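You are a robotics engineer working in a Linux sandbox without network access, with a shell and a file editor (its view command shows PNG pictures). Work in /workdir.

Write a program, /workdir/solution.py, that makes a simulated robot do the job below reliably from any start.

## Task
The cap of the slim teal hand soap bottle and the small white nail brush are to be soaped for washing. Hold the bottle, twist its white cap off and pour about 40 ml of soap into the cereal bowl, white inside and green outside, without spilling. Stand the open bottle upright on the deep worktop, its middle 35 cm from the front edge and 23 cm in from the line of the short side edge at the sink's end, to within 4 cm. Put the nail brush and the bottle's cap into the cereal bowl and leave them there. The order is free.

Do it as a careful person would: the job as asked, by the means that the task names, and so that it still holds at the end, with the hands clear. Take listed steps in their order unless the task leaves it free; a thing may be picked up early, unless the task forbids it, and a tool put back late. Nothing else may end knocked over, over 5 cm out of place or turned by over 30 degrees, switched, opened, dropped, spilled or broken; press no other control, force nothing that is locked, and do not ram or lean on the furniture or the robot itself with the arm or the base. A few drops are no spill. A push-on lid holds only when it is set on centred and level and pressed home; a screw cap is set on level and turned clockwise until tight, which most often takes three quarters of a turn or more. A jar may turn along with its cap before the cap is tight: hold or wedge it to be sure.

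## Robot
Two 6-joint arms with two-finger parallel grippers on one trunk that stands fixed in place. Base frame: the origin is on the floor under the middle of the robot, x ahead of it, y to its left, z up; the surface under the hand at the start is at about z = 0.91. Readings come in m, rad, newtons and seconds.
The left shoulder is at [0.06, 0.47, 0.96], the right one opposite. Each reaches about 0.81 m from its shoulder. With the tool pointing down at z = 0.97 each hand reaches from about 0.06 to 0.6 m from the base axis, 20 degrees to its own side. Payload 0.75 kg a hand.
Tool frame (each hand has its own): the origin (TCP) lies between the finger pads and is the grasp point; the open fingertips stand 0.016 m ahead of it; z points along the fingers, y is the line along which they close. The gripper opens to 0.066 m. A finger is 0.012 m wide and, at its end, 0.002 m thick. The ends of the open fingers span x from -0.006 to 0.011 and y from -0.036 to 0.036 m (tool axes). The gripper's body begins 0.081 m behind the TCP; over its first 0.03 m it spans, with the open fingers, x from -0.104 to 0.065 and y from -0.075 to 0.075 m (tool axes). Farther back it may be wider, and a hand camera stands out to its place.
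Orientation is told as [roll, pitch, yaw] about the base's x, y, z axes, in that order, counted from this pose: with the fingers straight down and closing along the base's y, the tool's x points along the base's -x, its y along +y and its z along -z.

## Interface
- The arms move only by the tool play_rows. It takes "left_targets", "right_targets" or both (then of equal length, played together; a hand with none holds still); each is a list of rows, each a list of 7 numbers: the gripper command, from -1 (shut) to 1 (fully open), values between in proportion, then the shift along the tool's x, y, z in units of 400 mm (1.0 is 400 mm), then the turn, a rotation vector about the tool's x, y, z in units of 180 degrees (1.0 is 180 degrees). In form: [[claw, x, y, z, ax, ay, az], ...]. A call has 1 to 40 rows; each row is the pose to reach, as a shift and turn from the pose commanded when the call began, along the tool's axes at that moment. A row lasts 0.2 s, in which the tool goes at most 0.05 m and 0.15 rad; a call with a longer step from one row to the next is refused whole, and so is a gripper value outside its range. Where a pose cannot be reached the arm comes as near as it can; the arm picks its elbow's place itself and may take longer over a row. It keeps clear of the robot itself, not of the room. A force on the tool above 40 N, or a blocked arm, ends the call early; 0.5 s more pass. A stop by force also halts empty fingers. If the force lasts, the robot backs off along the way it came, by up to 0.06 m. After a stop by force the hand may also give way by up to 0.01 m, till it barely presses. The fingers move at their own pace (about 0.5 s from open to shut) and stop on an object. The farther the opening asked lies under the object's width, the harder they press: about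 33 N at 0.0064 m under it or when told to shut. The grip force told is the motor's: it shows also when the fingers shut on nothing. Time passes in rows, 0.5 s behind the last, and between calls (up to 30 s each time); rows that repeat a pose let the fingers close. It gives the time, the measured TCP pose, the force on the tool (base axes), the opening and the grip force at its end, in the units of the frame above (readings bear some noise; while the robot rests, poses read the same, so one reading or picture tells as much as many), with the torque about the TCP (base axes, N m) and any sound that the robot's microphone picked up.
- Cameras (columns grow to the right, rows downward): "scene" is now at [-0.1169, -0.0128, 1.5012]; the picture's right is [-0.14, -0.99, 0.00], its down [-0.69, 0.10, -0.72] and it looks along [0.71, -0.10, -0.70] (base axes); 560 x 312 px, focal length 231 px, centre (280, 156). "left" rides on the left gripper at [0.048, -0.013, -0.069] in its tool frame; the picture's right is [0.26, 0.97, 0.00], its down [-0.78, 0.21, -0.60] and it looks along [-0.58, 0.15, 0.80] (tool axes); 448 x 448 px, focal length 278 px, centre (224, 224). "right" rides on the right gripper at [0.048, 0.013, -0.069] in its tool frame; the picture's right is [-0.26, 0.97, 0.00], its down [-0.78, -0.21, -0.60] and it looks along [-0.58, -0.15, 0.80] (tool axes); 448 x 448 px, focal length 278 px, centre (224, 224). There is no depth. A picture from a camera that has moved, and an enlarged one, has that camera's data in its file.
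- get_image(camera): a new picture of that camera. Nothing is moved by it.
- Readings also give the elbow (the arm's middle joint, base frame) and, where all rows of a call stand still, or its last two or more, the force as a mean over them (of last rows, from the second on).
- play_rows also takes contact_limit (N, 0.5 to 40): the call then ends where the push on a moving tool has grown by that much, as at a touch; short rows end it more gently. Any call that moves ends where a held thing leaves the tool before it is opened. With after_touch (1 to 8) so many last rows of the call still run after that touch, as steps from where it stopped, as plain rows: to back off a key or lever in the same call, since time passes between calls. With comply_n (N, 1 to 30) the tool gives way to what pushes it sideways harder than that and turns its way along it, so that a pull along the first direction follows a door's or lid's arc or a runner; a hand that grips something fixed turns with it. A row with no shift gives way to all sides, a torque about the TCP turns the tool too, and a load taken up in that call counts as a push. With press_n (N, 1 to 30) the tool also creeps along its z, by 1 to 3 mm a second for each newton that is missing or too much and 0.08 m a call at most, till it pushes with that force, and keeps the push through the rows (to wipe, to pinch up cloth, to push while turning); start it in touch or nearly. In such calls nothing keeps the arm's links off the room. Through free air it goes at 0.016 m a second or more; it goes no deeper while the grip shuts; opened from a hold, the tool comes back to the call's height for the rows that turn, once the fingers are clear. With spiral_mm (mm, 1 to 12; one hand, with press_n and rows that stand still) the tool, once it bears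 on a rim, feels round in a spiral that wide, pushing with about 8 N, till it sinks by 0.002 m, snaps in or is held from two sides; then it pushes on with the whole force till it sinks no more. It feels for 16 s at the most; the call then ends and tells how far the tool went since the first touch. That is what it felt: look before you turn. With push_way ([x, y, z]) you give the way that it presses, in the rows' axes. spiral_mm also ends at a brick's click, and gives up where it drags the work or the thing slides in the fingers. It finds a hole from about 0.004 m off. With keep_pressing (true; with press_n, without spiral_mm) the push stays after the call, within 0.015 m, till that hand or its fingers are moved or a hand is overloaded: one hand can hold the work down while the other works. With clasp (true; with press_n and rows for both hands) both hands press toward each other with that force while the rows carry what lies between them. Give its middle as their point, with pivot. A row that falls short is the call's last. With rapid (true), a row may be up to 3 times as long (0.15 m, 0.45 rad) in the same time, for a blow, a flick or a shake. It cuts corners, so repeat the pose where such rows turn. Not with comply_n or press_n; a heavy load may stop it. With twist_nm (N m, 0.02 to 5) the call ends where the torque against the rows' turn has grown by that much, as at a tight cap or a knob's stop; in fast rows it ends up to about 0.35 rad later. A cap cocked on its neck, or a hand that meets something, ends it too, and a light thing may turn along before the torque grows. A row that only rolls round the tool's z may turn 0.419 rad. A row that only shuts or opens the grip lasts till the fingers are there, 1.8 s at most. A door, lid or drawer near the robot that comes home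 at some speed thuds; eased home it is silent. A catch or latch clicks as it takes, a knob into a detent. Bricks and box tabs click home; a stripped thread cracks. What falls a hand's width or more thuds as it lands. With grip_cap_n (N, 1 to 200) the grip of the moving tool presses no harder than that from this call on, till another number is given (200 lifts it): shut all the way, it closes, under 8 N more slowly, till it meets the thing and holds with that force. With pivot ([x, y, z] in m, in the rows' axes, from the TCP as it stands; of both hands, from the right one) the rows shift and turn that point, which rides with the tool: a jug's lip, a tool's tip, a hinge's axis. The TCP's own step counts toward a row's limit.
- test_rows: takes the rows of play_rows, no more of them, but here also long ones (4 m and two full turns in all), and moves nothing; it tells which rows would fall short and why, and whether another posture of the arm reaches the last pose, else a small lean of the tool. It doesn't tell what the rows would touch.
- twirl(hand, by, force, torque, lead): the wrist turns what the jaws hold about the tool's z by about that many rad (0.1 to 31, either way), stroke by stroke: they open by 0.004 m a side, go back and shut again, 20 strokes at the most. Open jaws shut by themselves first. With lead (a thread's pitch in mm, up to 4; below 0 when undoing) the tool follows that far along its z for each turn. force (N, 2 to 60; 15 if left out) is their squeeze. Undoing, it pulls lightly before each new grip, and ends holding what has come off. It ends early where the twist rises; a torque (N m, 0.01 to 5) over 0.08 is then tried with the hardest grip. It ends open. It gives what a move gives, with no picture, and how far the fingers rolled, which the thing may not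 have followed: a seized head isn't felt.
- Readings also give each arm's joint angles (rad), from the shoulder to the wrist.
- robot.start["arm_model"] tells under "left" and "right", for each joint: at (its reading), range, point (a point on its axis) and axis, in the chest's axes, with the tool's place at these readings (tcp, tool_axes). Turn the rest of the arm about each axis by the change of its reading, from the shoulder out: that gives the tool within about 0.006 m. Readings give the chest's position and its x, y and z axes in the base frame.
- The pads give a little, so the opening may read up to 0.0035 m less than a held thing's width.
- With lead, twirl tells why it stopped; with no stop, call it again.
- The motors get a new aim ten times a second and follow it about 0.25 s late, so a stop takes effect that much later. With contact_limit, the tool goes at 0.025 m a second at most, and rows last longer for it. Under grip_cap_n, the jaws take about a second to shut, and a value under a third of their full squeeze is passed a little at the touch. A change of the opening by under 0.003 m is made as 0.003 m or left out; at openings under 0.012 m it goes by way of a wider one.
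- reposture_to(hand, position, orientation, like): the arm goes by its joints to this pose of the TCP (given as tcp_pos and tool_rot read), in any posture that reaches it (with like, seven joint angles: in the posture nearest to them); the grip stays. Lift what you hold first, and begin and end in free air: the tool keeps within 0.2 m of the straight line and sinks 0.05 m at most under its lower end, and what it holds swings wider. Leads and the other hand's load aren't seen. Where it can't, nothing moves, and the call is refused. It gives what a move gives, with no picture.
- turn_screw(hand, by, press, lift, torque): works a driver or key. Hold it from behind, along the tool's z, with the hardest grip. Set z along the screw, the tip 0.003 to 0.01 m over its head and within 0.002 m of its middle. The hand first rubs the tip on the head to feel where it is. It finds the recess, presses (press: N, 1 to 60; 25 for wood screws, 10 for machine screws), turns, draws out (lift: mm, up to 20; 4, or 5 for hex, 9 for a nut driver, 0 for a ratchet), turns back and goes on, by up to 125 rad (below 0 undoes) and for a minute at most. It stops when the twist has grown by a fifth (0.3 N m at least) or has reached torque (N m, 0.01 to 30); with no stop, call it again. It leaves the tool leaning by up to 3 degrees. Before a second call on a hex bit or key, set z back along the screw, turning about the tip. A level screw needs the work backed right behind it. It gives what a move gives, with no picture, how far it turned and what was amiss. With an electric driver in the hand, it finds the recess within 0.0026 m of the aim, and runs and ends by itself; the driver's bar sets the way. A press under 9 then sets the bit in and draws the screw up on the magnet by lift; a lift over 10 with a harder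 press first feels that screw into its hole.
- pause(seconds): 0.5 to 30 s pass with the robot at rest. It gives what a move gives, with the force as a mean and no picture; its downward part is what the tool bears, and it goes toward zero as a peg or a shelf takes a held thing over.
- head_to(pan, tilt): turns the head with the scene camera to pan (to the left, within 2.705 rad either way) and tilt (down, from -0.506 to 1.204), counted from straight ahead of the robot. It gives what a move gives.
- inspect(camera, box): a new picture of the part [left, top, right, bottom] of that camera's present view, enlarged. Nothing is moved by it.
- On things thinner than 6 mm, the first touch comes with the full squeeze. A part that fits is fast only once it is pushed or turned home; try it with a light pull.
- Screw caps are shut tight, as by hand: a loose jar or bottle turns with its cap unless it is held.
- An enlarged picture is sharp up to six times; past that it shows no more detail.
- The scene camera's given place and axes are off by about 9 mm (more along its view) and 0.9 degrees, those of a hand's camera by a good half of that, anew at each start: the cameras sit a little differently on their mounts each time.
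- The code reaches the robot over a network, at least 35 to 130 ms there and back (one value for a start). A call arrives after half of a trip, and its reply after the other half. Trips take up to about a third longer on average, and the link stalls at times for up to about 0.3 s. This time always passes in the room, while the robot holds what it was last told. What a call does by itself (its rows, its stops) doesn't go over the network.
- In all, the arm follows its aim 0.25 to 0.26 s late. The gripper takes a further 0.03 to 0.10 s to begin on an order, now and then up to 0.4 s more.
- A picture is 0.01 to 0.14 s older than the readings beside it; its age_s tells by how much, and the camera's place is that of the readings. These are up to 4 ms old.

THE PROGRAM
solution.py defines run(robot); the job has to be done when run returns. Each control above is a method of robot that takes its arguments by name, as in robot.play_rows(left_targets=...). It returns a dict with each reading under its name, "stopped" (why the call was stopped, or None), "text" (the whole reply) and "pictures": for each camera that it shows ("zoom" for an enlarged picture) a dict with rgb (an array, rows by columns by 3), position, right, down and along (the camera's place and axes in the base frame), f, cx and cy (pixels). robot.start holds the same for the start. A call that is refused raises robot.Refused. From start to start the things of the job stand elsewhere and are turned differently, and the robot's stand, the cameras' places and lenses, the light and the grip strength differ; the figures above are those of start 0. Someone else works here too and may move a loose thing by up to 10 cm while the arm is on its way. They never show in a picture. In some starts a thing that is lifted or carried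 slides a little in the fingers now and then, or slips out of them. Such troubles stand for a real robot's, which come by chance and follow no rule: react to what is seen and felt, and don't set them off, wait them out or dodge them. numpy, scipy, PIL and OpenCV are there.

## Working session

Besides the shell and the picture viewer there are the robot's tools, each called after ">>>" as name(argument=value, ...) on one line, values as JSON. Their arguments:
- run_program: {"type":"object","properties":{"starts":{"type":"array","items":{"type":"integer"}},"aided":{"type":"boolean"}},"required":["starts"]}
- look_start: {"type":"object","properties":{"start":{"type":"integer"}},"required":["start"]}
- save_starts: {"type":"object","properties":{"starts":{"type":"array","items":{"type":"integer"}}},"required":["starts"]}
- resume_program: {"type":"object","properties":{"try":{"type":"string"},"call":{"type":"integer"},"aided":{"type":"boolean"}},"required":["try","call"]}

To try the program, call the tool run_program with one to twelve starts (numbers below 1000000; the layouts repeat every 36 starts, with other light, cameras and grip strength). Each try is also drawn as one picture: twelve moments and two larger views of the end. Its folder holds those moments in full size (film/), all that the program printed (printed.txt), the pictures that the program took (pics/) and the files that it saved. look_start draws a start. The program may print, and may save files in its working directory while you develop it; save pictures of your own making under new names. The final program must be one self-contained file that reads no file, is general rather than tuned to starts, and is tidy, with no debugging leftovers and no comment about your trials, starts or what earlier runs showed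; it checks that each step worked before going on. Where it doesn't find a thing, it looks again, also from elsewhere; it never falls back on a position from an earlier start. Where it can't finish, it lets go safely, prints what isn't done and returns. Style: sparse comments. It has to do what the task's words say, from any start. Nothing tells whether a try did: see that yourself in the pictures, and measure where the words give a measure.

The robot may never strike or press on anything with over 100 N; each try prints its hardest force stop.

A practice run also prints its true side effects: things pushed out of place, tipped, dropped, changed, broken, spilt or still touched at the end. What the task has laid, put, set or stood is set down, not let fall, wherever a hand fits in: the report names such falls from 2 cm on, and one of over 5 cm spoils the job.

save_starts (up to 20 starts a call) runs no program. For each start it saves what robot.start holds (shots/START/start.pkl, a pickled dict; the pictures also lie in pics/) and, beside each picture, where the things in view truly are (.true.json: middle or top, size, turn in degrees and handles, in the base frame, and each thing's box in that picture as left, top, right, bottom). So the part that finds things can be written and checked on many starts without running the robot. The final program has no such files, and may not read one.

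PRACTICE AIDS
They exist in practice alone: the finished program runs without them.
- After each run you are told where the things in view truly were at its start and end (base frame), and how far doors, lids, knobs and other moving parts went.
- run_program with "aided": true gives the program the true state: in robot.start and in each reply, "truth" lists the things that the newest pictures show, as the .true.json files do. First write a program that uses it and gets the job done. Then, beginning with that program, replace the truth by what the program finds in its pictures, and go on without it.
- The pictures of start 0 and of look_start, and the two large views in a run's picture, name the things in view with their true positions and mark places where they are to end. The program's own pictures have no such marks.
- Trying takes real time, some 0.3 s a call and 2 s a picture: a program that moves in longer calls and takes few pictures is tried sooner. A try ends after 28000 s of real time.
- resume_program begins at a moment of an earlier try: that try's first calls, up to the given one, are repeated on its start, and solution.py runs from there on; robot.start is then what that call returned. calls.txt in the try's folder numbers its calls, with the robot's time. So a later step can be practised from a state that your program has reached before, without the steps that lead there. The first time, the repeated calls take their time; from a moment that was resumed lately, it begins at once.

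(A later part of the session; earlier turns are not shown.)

```bash
cd /workdir && cat src/f_find.py src/g_room.py src/h_plan.py
```

```text
# ---------------------------------------------------------------- finding

# The stretch of worktop, from its corner, that is searched and worked on.
WORK_DEPTH, WORK_WIDTH = 0.46, 0.58
UNSEEN = 0.3


def grid(low, high, step):
    """Points on the worktop's level that cover a rectangle, by rows of x and columns of y."""
    x, y = np.meshgrid(*[np.arange(low[k], high[k] + step / 2, step) for k in (0, 1)], indexing="ij")
    return np.stack([x, y, np.full_like(x, TABLE)], -1)


def search(view, evidence, thing, centre, reach, step, yaws):
    """A score and the standing pose near centre whose silhouette has evidence within it and none around it."""
    best = -1.0, standing(*centre[:2])
    if not view.shows(centre + thing.middle, -view.size[0] / 3):
        return best
    scale = view.pixels_per_metre(centre + thing.middle)
    evidence = blur(evidence, max(0.4 * step * scale, 0.5)) - UNSEEN
    shifts = grid([-reach] * 2, [reach] * 2, step).reshape(-1, 1, 3) * [1, 1, 0]
    for yaw in yaws:
        parts = thing.parts_at(standing(*centre[:2], yaw))
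        weights, normal = view.outline(parts, 0.008 * scale)
        edge, outward = weights @ np.vstack(parts), normal @ view.pose.R[:, :2].T
        inner, outer = [view.read(evidence, np.vstack([edge + gap * outward for gap in gaps]) + shifts).mean(1) + UNSEEN
                        for gaps in ((-0.004, -0.008), (0.005, 0.011))]
        score = inner - 1.5 * outer
        k = np.argmax(score)
        if score[k] > best[0]:
            best = float(score[k]), standing(*(centre + shifts[k, 0])[:2], yaw)
    return best


def fit_standing(view, evidence, thing, pose):
    """The standing pose whose outline lies best on the edges in the view, and the share of it that does."""
    scale = view.pixels_per_metre(pose.p + thing.middle)
    reaches = [max(r * scale, 2.0) for r in (0.006, 0.004, 0.002, 0.0015)]
    turns, slack = ((0.0, -0.25, 0.25), 0.2) if len(thing.yaws) > 1 else ((0.0,), 1e-4)
    fits = [snap([(view, evidence)], lambda x: thing.parts_at(standing(*x)), [*pose.p[:2], pose.yaw() + t, 0.0],
                 [0.01, 0.01, slack, 0.002], reaches) for t in turns]
    x, share = max(fits, key=lambda fit: fit[1])
    return standing(*x[:3]), share


def worktop_tint(view):
    """The commonest colour on the worktop's level in front of the robot, or None where too little shows."""
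    points = grid((0.3, -0.3), (0.65, 0.5), 0.01).reshape(-1, 3)
    colours = np.log(view.read(blur(view.rgb, 1.5), points) + 4)
    colours = colours[view.shows(points, 4) & (colours[:, 1] > np.log(45))]
    if len(colours) < 200:
        return None
    traits = np.column_stack([colours[:, 1] / 0.25, (colours[:, ::2] - colours[:, 1:2]) / 0.05])
    near = cdist(traits[::8], traits) < 1
    return np.exp(np.median(colours[near[near.sum(1).argmax()]], 0)) - 4


def find_corner(view):
    """The worktop's front corner at the sink's end, where it stands out against the wooden fronts, or None."""
    step, rounded_edge = 0.002, 0.023
    points = grid((0.1, -0.7), (0.65, 0.6), step)
    bare, wood = view.read(view.bare, points), view.read(ramp(view.red, 0.15, 0.35), points)

    def strip(image, x0, x1, y0, y1):
        size = [int(round(d / step)) for d in (x1 - x0, y1 - y0)]
        return ndimage.shift(ndimage.uniform_filter(image, size, mode="constant"),
                             (-(x0 + x1) / 2 / step, -(y0 + y1) / 2 / step), order=1)

    contrast = bare - wood
    front = strip(contrast, 0, 0.016, 0.02, 0.3) - strip(contrast, -0.016, 0, 0.02, 0.3)
    side = strip(contrast, 0.02, 0.17, 0, 0.012) - strip(contrast, 0.02, 0.17, -0.012, 0)
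    score = np.sqrt(np.maximum(front, 0) * np.maximum(side, 0)) * ramp(strip(bare, -0.01, 0.12, -0.1, -0.03), 0.6, 0.2)
    k = np.unravel_index(np.argmax(score), score.shape)
    return points[k] + rounded_edge * X if score[k] > 0.6 else None


def soap_in_bowl(view, bowl, hidden):
    """Millilitres by how far the puddle climbs the bowl's wall; None where too little of it shows."""
    opening = cv2.erode(view.mask([bowl.apply(RIM)]), np.ones((7, 7))) > 0
    clear = np.float32(cv2.erode(np.uint8(opening & ~hidden & (view.lit > 0.9)), np.ones((3, 3))))
    soap = ramp(-view.red, 0.15, 0.65)
    floor = bowl.apply(np.vstack([ring(r, r, WALL_HEIGHT[0] + 0.002, n=int(r * 2000)) for r in np.arange(1, 11) * 0.003]))
    seen = view.read(clear, floor) > 0.9
    if seen.mean() < 0.15:
        return None
    covered = float(view.read(soap, floor)[seen].mean())
    ml = np.arange(10.5, 80)
    wall = bowl.apply(np.vstack([ring(r, r, z, n=48) for r, z in zip(np.interp(ml, WALL_ML, WALL_RADIUS),
                                                                   np.interp(ml, WALL_ML, WALL_HEIGHT))]))
    seen = view.read(clear, wall).reshape(len(ml), -1).min(0) > 0.9
    if covered < 0.9:
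        return 14.0 * covered
    if seen.sum() < 6:
        return None
    return 10.0 + float(np.median(view.read(soap, wall).reshape(len(ml), -1).sum(0)[seen]))


class Eyes:
    """The three cameras, with their mounting errors taken out."""

    def __init__(self, body):
        self.body = body
        self.mount = {camera: Pose(np.zeros(3)) for camera in ("scene", *HANDS)}
        self.tint, self.whole = {}, None

    def raw(self, camera):
        return View(self.body.call("get_image", camera=camera)["pictures"][camera])

    def placed(self, camera, view):
        view.pose, view.close = view.pose * self.mount[camera], camera in HANDS
        if view.close:
            view.pose = self.body.arms[camera].error() * view.pose
        if self.tint.get(camera) is None:
            self.tint[camera] = worktop_tint(view)
        tints = [self.tint[c] for c in (camera, *self.tint) if self.tint[c] is not None]
        if not tints:
            raise Trouble("the worktop isn't in view")
        return view.grade(tints[0])

    def look(self, camera):
        return self.placed(camera, self.raw(camera))

    def face(self, pan, tilt):
        """Turns the head and squares its camera with the room's lines."""
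        self.body.call("head_to", pan=pan, tilt=tilt)
        view = self.raw("scene")
        fix = room_rotation([view], 0.04)
        if fix is not None:
            self.mount["scene"] = Pose(self.mount["scene"].p, view.pose.R.T @ fix @ view.pose.R)
        self.whole = self.placed("scene", view)
        return self.whole

    def shift_head(self, d):
        self.mount["scene"] = self.mount["scene"].shifted(self.mount["scene"].R @ self.whole.pose.R.T @ d)
        self.whole.pose = self.whole.pose.shifted(d)

    def zoom(self, point, width):
        """An enlarged picture from the head, about width metres across at the point."""
        size = self.whole.size
        half = size / 2 * np.clip(width * self.whole.pixels_per_metre(point) / size[0], 1 / 6, 0.99)
        middle = np.clip(self.whole.project(point), half, size - half)
        reply = self.body.call("inspect", camera="scene", box=[*(middle - half).tolist(), *(middle + half).tolist()])
        return self.placed("scene", View(reply["pictures"]["zoom"]))


def fit_cap(view, seat):
    """Where the top of the cap is, near the cap's pose as expected, and the share of its edge that shows."""
    disc = seat.apply(ring(CAP_RADIUS - 0.0004, CAP_RADIUS - 0.0004, CAP_HEIGHT))
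    top = disc.mean(0)
    scale = view.pixels_per_metre(top)
    evidence = ramp(view.light + 2 * np.minimum(view.blue, 0.2) + 2 * np.minimum(view.red, 0), -0.5, 0.9)
    smooth = blur(evidence, 0.001 * scale)
    steps = np.arange(-0.03, 0.031, 0.002)
    shifts = np.column_stack([*choices(steps, steps), np.zeros(len(steps) ** 2)]) @ view.pose.R.T
    inner, outer = [view.read(smooth, top + size * (disc - top) + shifts[:, None]) for size in (0.65, 1.35)]
    score = np.mean(np.minimum(inner - outer, 0.3), 1) - inner.std(1) - 2 * np.linalg.norm(shifts, axis=1)
    shift, share = snap([(view, evidence)], lambda x: [disc + x], shifts[np.argmax(score)], [0.012] * 3,
                        [max(r * scale, 2.0) for r in (0.004, 0.002, 0.001, 0.001)])
    return shift, share


# ---------------------------------------------------------------- keeping clear

Way = namedtuple("Way", "score hand joints poses")
PARK = np.array([0.0, -0.5, 1.75, 0.0, 1.6, 0.0])
FOREARM_SHARES, FOREARM_RADII = np.array([0.0, 0.16, 0.33, 0.5, 0.7, 0.9]), [0.05, 0.055, 0.055, 0.04, 0.035, 0.035]
BOWL_SECTION = np.vstack([np.linspace((0, WALL_HEIGHT[0]), (WALL_RADIUS[0], WALL_HEIGHT[0]), 10),
                          np.column_stack([WALL_RADIUS + 0.001, WALL_HEIGHT])[::-3]])
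CELL = 0.004


def hand_balls(hand, opening):
    """Balls (x, y, z, radius) that fill a hand, in its tool frame. The fingertips may pass closer than the rest."""
    finger = [(0.002, 0.001, 0.012, -0.006), (0.002, 0.002, -0.004, 0.002)]
    finger += [(k * x, y, z, r) for k in (-1, 1) for x, y, z, r in
               ((0.008, 0.006, -0.025, 0.008), (0.014, 0.012, -0.05, 0.014), (0.012, 0.02, -0.072, 0.018))]
    fingers = [(x, k * (opening / 2 + y), z, r) for k in (-1, 1) for x, y, z, r in finger]
    rail = [(x, y, -0.096, 0.019) for x in (-0.014, 0.014) for y in (-0.058, -0.02, 0.02, 0.058)]
    camera = [(0.05, -0.013 * SIDE[hand], -0.078, 0.017)]
    motor = [(-0.055, 0, -0.115, 0.022), (-0.09, -0.008, -0.112, 0.025), (-0.09, 0.008, -0.112, 0.025)]
    return np.array(fingers + rail + camera + motor + [(0, 0, z, 0.035) for z in (-0.13, -0.165)])


def arm_balls(hand, q, opening, load=None):
    """Centres, for each row of joint angles, and radii of the balls of an arm and of what it holds."""
    elbow, wrist, tool = arm_points(hand, np.atleast_2d(q))
    own = hand_balls(hand, opening)
    if load:
        own = np.vstack([own, np.column_stack(load[0].balls_at(load[1]))])
    forearm = wrist[:, None] + FOREARM_SHARES[:, None] * (elbow - wrist)[:, None]
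    return np.concatenate([tool.apply(own[:, :3]), forearm], 1), np.append(own[:, 3], FOREARM_RADII)


def ball_gap(balls, others):
    """For each row of balls, the least distance from the others."""
    centres, radii = balls
    gaps = cdist(centres.reshape(-1, 3), others[0].reshape(-1, 3)) - others[1]
    return (gaps.min(1).reshape(centres.shape[:-1]) - radii).min(-1)


def ease(margin, gap=1.0):
    """From 0 (won't do) to 1 (ample room for the joints and round the hand)."""
    return np.minimum(ramp(margin, 0.1, 0.35), ramp(gap, 0.004, 0.025))


class Room:
    """What the arms have to keep clear of."""

    def __init__(self, arms, bowl, loose):
        self.arms, self.bowl, self.loose = arms, bowl, loose
        self.corner, self.layers = None, []

    def chart(self, view, corner):
        """Whatever isn't bare worktop or a thing of the job is clutter: low where the work is, taller around it."""
        self.corner = corner
        points = grid(corner - 0.1, corner + [0.8, 1.3, 0], CELL)
        x, y, _ = np.moveaxis(points - corner, -1, 0)
        known = [part for thing in self.loose if thing.pose for part in thing.parts_at(thing.pose) +
                 [thing.pose.apply(ring(thing.radius, thing.radius, 0))]]
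        if self.bowl.pose:
            known.append(self.bowl.pose.apply(np.vstack([RIM, ring(0.07, 0.07, 0.01)])))
        free = np.maximum(view.bare, cv2.dilate(view.mask(known), np.ones((9, 9))) / np.float32(255))
        used = ndimage.binary_opening((view.read(free, points) < 0.5) & (x > 0.02) & (y > 0.02), np.ones((3, 3)))
        bulky = ndimage.binary_opening(used & (view.read(view.pale, points) < 0.3), np.ones((4, 4)))
        bulky |= ndimage.binary_erosion(ndimage.binary_fill_holes(used), np.ones((17, 17)))
        heights = {0.05: bulky, 0.11: used & (y > WORK_WIDTH + 0.03), 0.27: used & (x > WORK_DEPTH + 0.04) | (x > 0.6)}
        self.layers = [(top, np.float32(ndimage.distance_transform_edt(~cells) * CELL))
                       for top, cells in heights.items() if cells.any()]
        self.bare = np.float32(ndimage.distance_transform_edt(~used & (x > 0) & (y > 0)) * CELL)

    def cells(self, image, points):
        return sample(image, (points - self.corner + 0.1)[..., 1::-1] / CELL)

    def load(self, hand):
        return next(((thing, thing.hold) for thing in self.loose if thing.hand == hand), None)

    def present(self, hand):
        arm = self.arms[hand]
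        return arm_balls(hand, arm.aim, arm.width(), self.load(hand))

    def standing_things(self, but=None):
        return [thing for thing in self.loose if thing.pose and not thing.hand and thing is not but]

    def gap(self, balls, but=None):
        """For each row of balls, the least distance from the worktop and what stands on it."""
        points, radii = balls
        height = points[..., 2] - TABLE
        gaps = height
        for top, distance in self.layers:
            gaps = np.minimum(gaps, np.hypot(self.cells(distance, points), np.maximum(height - top, 0)))
        if self.bowl.pose:
            section = np.stack([np.linalg.norm((points - self.bowl.pose.p)[..., :2], axis=-1), height], -1)
            gaps = np.minimum(gaps, cdist(section.reshape(-1, 2), BOWL_SECTION).min(1).reshape(gaps.shape))
        things = [ball_gap(balls, thing.balls_at(thing.pose)) for thing in self.standing_things(but)]
        return np.min([(gaps - radii).min(-1), *things], 0)

    def elbow_room(self, thing, places):
        """How far a thing at these places would stand from the other things of the job."""
        others = self.standing_things(thing) + [self.bowl]
        return np.min([np.linalg.norm((places - t.pose.p)[..., :2], axis=-1) - t.radius for t in others], 0) - thing.radius

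    def rate(self, hand, poses, opening, but=None, load=None, spare=None):
        """The way through an array of tool poses, or None; spare(balls) may tell of one more gap."""
        tracks = [q for q in (track(hand, poses, bend) for bend in (1, -1)) if q is not None]
        if not tracks:
            return None
        q = max(tracks, key=lambda q: ease(joint_margin(q).min()) + 0.1 * (q[0, 4] * self.arms[hand].aim[4] > 0))
        balls = arm_balls(hand, q, opening, load)
        score = float(ease(joint_margin(q).min(), min(self.gap(balls, but).min(), spare(balls).min() if spare else 1.0)))
        return Way(score, hand, q, poses) if score > 0 else None

    def best_way(self, hand, ends, likings, judge, opening, but=None):
        """The best of the ways that judge(end) finds for an array of tool poses, or None."""
        q = [solve_arm(hand, ends, bend) for bend in (1, -1)]
        q = np.where((joint_margin(q[0]) > joint_margin(q[1]))[:, None], *q)
        bounds = np.where(ease(joint_margin(q)) > 0, ease(joint_margin(q)) + likings, -np.inf)
        order = np.argsort(-bounds)[:np.isfinite(bounds).sum()]
        best, floor, judged = None, -np.inf, 0
        for batch in np.split(order, np.arange(300, len(order), 300)):
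            if not len(batch) or bounds[batch[0]] <= floor or judged > 300:
                break
            room = ease(joint_margin(q[batch]), self.gap(arm_balls(hand, q[batch], opening), but))
            for bound, k in sorted(zip((room + likings[batch])[room > 0], batch[room > 0]), reverse=True):
                if bound > floor:
                    way, judged = judge(ends[k]), judged + 1
                    if way and way.score + likings[k] > floor:
                        best = way._replace(score=way.score + likings[k])
                        floor = best.score + 0.02
        return best

    def route(self, hand, goal):
        """Postures between which the arm can go joint by joint to the goal, with its load kept fairly upright."""
        arm, load, other = self.arms[hand], self.load(hand), self.present(OTHER[hand])
        most_tilt = np.pi if not load or not isinstance(load[0], Bottle) else 1.0 if load[0].capped else 0.5

        def gap(q):
            balls = arm_balls(hand, q, max(arm.width(), arm.opening()), load)
            return min(self.gap(balls).min(), ball_gap(balls, other).min())

        def tilt(q):
            return np.arccos(np.clip((tool_at(hand, q) * load[1]).R[..., 2, 2], -1, 1)).max() if load else 0.0

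        ends = [tool_at(hand, q) for q in (arm.aim, goal)]
        halfway = through(ends, 0.15, 0.7, WRIST)
        poses = [pose.shifted(up * UP + back * unit((SHOULDER[hand] - pose.p) * [1, 1, 0]))
                 for pose in ends + [halfway[k] for k in range(1, len(halfway.p) - 1)]
                 for up, back in ((0, 0), (0.05, 0), (0.11, 0), (0.18, 0), (0.03, 0.08), (0.11, 0.08), (0.2, 0.14))]
        stops = [q for pose in poses for q in (solve_arm(hand, pose, 1), solve_arm(hand, pose, -1))]
        stops = np.array([arm.aim, goal, PARK] + [q for q in stops if joint_margin(q) > 0.04])
        gaps = [min(gap(arm.aim) - 0.003, 0.03), min(gap(goal) - 0.003, 0.03)] + [0.03] * (len(stops) - 2)
        tilts = [max(tilt(q) + 0.05, most_tilt) for q in stops[:2]] + [most_tilt] * (len(stops) - 2)
        usable = [0, 1] + [k for k in range(2, len(stops)) if tilt(stops[k]) < most_tilt and gap(stops[k]) > 0.03]
        queue, reached = [(0.0, [0])], set()
        while queue:
            cost, path = heapq.heappop(queue)
            k = path[-1]
            if k in reached:
                continue
            if k:
                line = joint_line(stops[path[-2]], stops[k], 0.04)
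                if tilt(line) > max(tilts[path[-2]], tilts[k]) or gap(line) < min(gaps[path[-2]], gaps[k]):
                    continue
            if k == 1:
                return stops[path[1:]]
            reached.add(k)
            for j in set(usable) - reached:
                length = np.linalg.norm((stops[j] - stops[k]) * [1, 1, 0.7, 0.3, 0.4, 0.2])
                heapq.heappush(queue, (cost + 0.1 + length, path + [j]))
        raise Trouble(f"no clear way for the {hand} arm")


# ---------------------------------------------------------------- ways of doing each step

LIFT = 0.04
POUR_TILTS = np.radians(np.arange(0, 105, 7.5))
CAP_GRASP = Pose(CAP_SEAT.p + 0.0185 * UP, TOOL_DOWN)
CAP_OPENING, CAP_STROKE = 0.042, 0.8
BOWL_OPENING = 0.036


def lowered(thing, poses, floor):
    """The poses, raised or lowered till the thing rests on floor(level places, reach)."""
    centres, radii = thing.balls_at(poses)
    return poses.shifted((floor(centres, radii) + radii - centres[..., 2]).max(-1)[:, None] * UP)


def leaning(thing, hold, x, y, yaw, lean):
    """Poses of a held thing, tilted about the line along which the fingers close."""
    return standing(x, y, yaw) * Pose(np.zeros((len(x), 3)), turn(hold.R[1], lean))


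def pouring(bowl, hold, style, tilts):
    """Tool poses that tip the bottle sideways with its lip over the bowl."""
    yaw, way, height, short = style
    R = turn(heading(yaw), way * tilts) @ turn(UP, yaw - bearing(hold.R[2]))
    over = RIM_HEIGHT + height + 0.165 * np.maximum(np.cos(tilts) - 0.12, 0)
    lips = bowl.p + 0.006 * heading(yaw - way * np.pi / 2) - short * heading(yaw) + over[:, None] * UP
    return Pose(lips - R @ LIP, R) * hold.inv()


def blocked(eye, points, balls):
    """Which of the points the balls hide from the eye."""
    centres, radii = balls[0].reshape(-1, 3) - eye, np.resize(balls[1], balls[0].size // 3)
    rays = (points - eye) / np.linalg.norm(points - eye, axis=1)[:, None]
    return (np.sum(centres ** 2, 1) - (rays @ centres.T) ** 2 < (np.abs(radii) + 0.006) ** 2).any(1)


class Planner:
    """Finds, for each step, the way that leaves most room. Each method gives a Way or None."""

    def __init__(self, room, eyes):
        self.room, self.eyes = room, eyes

    def on_worktop(self, hand, thing, tool):
        """In along the fingers to a thing that stands on the worktop and up with it, or the same backward."""
        poses = through([tool.backed(thing.back), tool, tool.shifted(LIFT * UP)])
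        return self.room.rate(hand, poses, thing.opening, but=thing)

    def picks(self, thing, pose, hand, options):
        """The (way, grasp) pairs for taking the thing at that pose, best first."""
        found = []
        for grasp in options:
            tool = pose * grasp.tool
            if np.linalg.norm(tool.apply(WRIST) - SHOULDER[hand]) < UPPER_ARM + FOREARM:
                way = self.on_worktop(hand, thing, tool)
                if way:
                    found.append((way._replace(score=way.score + grasp.liking), grasp))
        return sorted(found, key=lambda pair: -pair[0].score)

    def set_down(self, hand, thing, hold, places, likings):
        k, yaw, lean = choices(range(len(places)), np.arange(24) * np.pi / 12, thing.leans)
        k = k.astype(int)
        poses = lowered(thing, leaning(thing, hold, *places[k, :2].T, yaw, lean), lambda centres, radii: TABLE)
        return self.room.best_way(hand, poses * hold.inv(), likings[k] - 0.5 * np.abs(lean),
                                  lambda tool: self.on_worktop(hand, thing, tool), thing.opening, thing)

    def to_goal(self, hand, bottle, hold):
        offsets = np.vstack([np.zeros(3), ring(0.01, 0.01, 0, n=8), ring(0.02, 0.02, 0, n=8)])
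        places = self.room.corner + GOAL_FROM_CORNER + offsets
        free = (self.room.elbow_room(bottle, places) > 0.008) & (self.room.cells(self.room.bare, places) > 0.035)
        if free.any():
            return self.set_down(hand, bottle, hold, places[free], -35 * np.linalg.norm(offsets[free], axis=1))

    def aside(self, hand, thing, hold, takers):
        """Sets a thing down where one of the takers, (hand, grasps) pairs, can pick it up."""
        room = self.room
        places = grid(room.corner + 0.06, room.corner + [0.4, 0.5, 0], 0.035).reshape(-1, 3)
        places = places[(room.cells(room.bare, places) > thing.radius + 0.025) & (room.elbow_room(thing, places) > 0.03)]
        if not len(places):
            return None
        likings = 4 * np.minimum(room.elbow_room(thing, places) - 0.11, 0)
        likings -= 0.3 * np.linalg.norm(places - room.arms[hand].aimed().p, axis=1)
        if not isinstance(thing, Bottle):
            likings += 4 * np.minimum(np.linalg.norm(places - room.corner - GOAL_FROM_CORNER, axis=1) - 0.16, 0)
        k, yaw, lean = choices(range(len(places)), np.arange(16) * np.pi / 8, thing.leans)
        k = k.astype(int)
        upright = standing(*places[k, :2].T, yaw)
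        reach = [joint_margin(solve_arm(taker, upright * grasp.tool, 1 - 2 * side))
                 for taker, options in takers for grasp in options for side in (0, 1)]
        likings = likings[k] - 0.5 * np.abs(lean) - np.where(np.max(reach, 0) > 0.12, 0, np.inf)
        poses = lowered(thing, leaning(thing, hold, *places[k, :2].T, yaw, lean), lambda centres, radii: TABLE)

        def judge(tool):
            way, left = self.on_worktop(hand, thing, tool), self.left_at(thing, tool * hold)
            onward = way and [pick[0].score for taker, options in takers for pick in self.picks(thing, left, taker, options)]
            return way._replace(score=min(way.score, max(onward))) if onward else None

        return room.best_way(hand, poses * hold.inv(), likings, judge, thing.opening, thing)

    @staticmethod
    def left_at(thing, pose):
        """Where a thing that is let go at that pose comes to stand."""
        return standing(*pose.apply(thing.middle)[:2], pose.yaw())

    def into_bowl(self, hand, thing, hold):
        room, bowl = self.room, self.room.bowl.pose
        spots = bowl.apply(np.vstack([np.zeros(3), ring(0.012, 0.012, 0, n=6), ring(0.025, 0.025, 0, n=8),
                                      ring(0.04, 0.04, 0, n=10)]))
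        k, yaw, lean, roll = choices(range(len(spots)), np.arange(16) * np.pi / 8, np.arange(-3, 4) / 4, (0, -0.3, 0.3))
        poses = leaning(thing, hold, *spots[k.astype(int), :2].T, yaw, lean)
        poses = poses * Pose(np.zeros((len(k), 3)), turn(hold.R[2], roll)) * Pose(-thing.middle)

        def floor(centres, radii):
            out = np.linalg.norm((centres - bowl.p)[..., :2], axis=-1) + 0.6 * radii
            return TABLE + np.interp(out, WALL_RADIUS, WALL_HEIGHT) + 0.002

        poses = lowered(thing, poses, floor)
        likings = -0.3 * np.abs(lean) - 0.5 * np.abs(roll)
        for other in room.loose:
            if other.sunk_at is not None and other is not thing:
                likings += 25 * np.minimum(ball_gap(thing.balls_at(poses), other.balls_at(other.sunk_at)) - 0.004, 0)
        k, spare = choices(range(len(k)), (0.0, 0.007, 0.014, 0.021))
        poses = poses[k.astype(int)].shifted(spare[:, None] * UP)
        fall = poses.apply(thing.middle)[:, 2] - thing.middle[2] - TABLE - WALL_HEIGHT[0]
        likings = likings[k.astype(int)] - 25 * np.maximum(fall - 0.006, 0) - np.where(fall > 0.04, np.inf, 0)
        rise = (RIM_HEIGHT + 0.01) * UP
        return room.best_way(hand, poses * hold.inv(), likings, lambda tool: room.rate(
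            hand, through([tool.shifted(rise), tool], 0.012), BOWL_OPENING, thing), BOWL_OPENING, thing)

    def pour(self, hand, bottle, hold):
        """The way's poses are the style that pouring takes; those that leave the puddle in view come first."""
        room, bowl, eye, best = self.room, self.room.bowl.pose, self.eyes.whole.pose.p, None
        puddle = bowl.apply(ring(0.043, 0.043, 0.019))
        puddle = puddle[(puddle - bowl.p) @ unit((bowl.p - eye) * [1, 1, 0]) > -0.012]
        for height, short, swing, way in product((0.055, 0.07, 0.095), (0.012, 0.026), np.arange(-7, 8) * 0.15, (1, -1)):
            liking = -10 * (height - 0.07) - 8 * (short - 0.012) - 0.1 * abs(swing)
            if best and best.score > 1 + liking:
                continue
            style = bearing(bowl.p - SHOULDER[hand]) + swing, way, height, short
            found = room.rate(hand, pouring(bowl, hold, style, POUR_TILTS), 0.03, bottle, (bottle, hold))
            if found:
                hidden = blocked(eye, puddle, arm_balls(hand, found.joints[10:13], 0.03, (bottle, hold)))
                score = found.score + liking - 0.7 * ramp(hidden.mean(), 0.1, 0.7)
                if not best or score > best.score:
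                    best = found._replace(score=score, poses=style)
        return best

    def on_cap(self, hand, bottle_pose, holder_balls):
        """Down on the cap and through a stroke; the way's poses are the seat halfway through the stroke."""
        best = None
        for roll in np.arange(12) * np.pi / 6:
            seat = bottle_pose * CAP_GRASP * Pose(np.zeros(3), turn(UP, roll))
            if seat.R[:, 0] @ (holder_balls[0][0, -6] - seat.p) > -0.1:
                continue
            a, b = [seat * Pose(np.zeros(3), turn(UP, angle)) for angle in (CAP_STROKE, -CAP_STROKE)]
            way = self.room.rate(hand, through([seat.backed(0.06), seat, a, seat, b, b.backed(0.05)], 0.03, 0.25),
                                 CAP_OPENING, spare=lambda balls: ball_gap(balls, holder_balls) + 0.016)
            if way and (not best or way.score > best.score):
                best = way._replace(poses=seat)
        return best

    def uncap(self, hand, bottle, hold):
        """Holds the bottle out to the other hand; the way's poses are that hand's way."""
        room, other = self.room, OTHER[hand]
        x, y, lift, swing, tilt = choices(room.corner[0] + np.arange(0.05, 0.26, 0.05), np.arange(-0.15, 0.21, 0.05),
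                                          (0.04, 0.07, 0.11), np.arange(-0.75, 0.8, 0.25), (0.0, 0.2, 0.4, 0.6))
        y = -SIDE[hand] * y
        yaw = np.arctan2(y - SHOULDER[hand][1], x - SHOULDER[hand][0]) + swing - bearing(hold.R[2])
        axis = np.cross(UP, hold.R[2])
        poses = standing(x, y, yaw, lift + 0.087) * Pose(np.zeros((len(x), 3)), turn(unit(axis), tilt)) * Pose(-0.087 * UP)
        reach = SHOULDER[other] - poses.apply(CAP_GRASP.apply(WRIST))
        likings = -0.4 * tilt - 2 * lift - 0.3 * np.abs(swing) - 5 * np.maximum(room.corner[1] + 0.06 - y, 0)
        likings -= np.where(np.linalg.norm(reach, axis=1) < 0.59, 0, np.inf)

        def judge(tool):
            way = room.rate(hand, through([tool, tool]), 0.03, bottle, (bottle, hold))
            partner = way and self.on_cap(other, tool * hold, arm_balls(hand, way.joints[0], 0.03))
            return partner and way._replace(score=min(way.score, partner.score), poses=partner)

        return room.best_way(hand, poses * hold.inv(), likings, judge, 0.03, bottle)

    def viewpoint(self, hand, point, yaw):
        """Aims the hand's camera at a point from above, looking about along yaw."""
        swing, down, distance = choices(np.arange(-1.2, 1.3, 0.3), (0.5, 0.7, 0.9), (0.26, 0.32, 0.4))
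        R = np.array([tool_axes(yaw + s, d + 0.64) for s, d in zip(swing, down)])
        ends = Pose(point - R @ np.array([0.048, 0, -0.069]) - distance[:, None] * (R @ np.array([-0.58, 0, 0.81])), R)
        room, likings = self.room, -0.5 * np.abs(swing) - 0.3 * np.abs(down - 0.7) - distance
        return room.best_way(hand, ends, likings, lambda tool: room.rate(
            hand, through([tool, tool]), FULL_OPENING, None, room.load(hand), lambda b: room.gap(b) - 0.02), FULL_OPENING)
```

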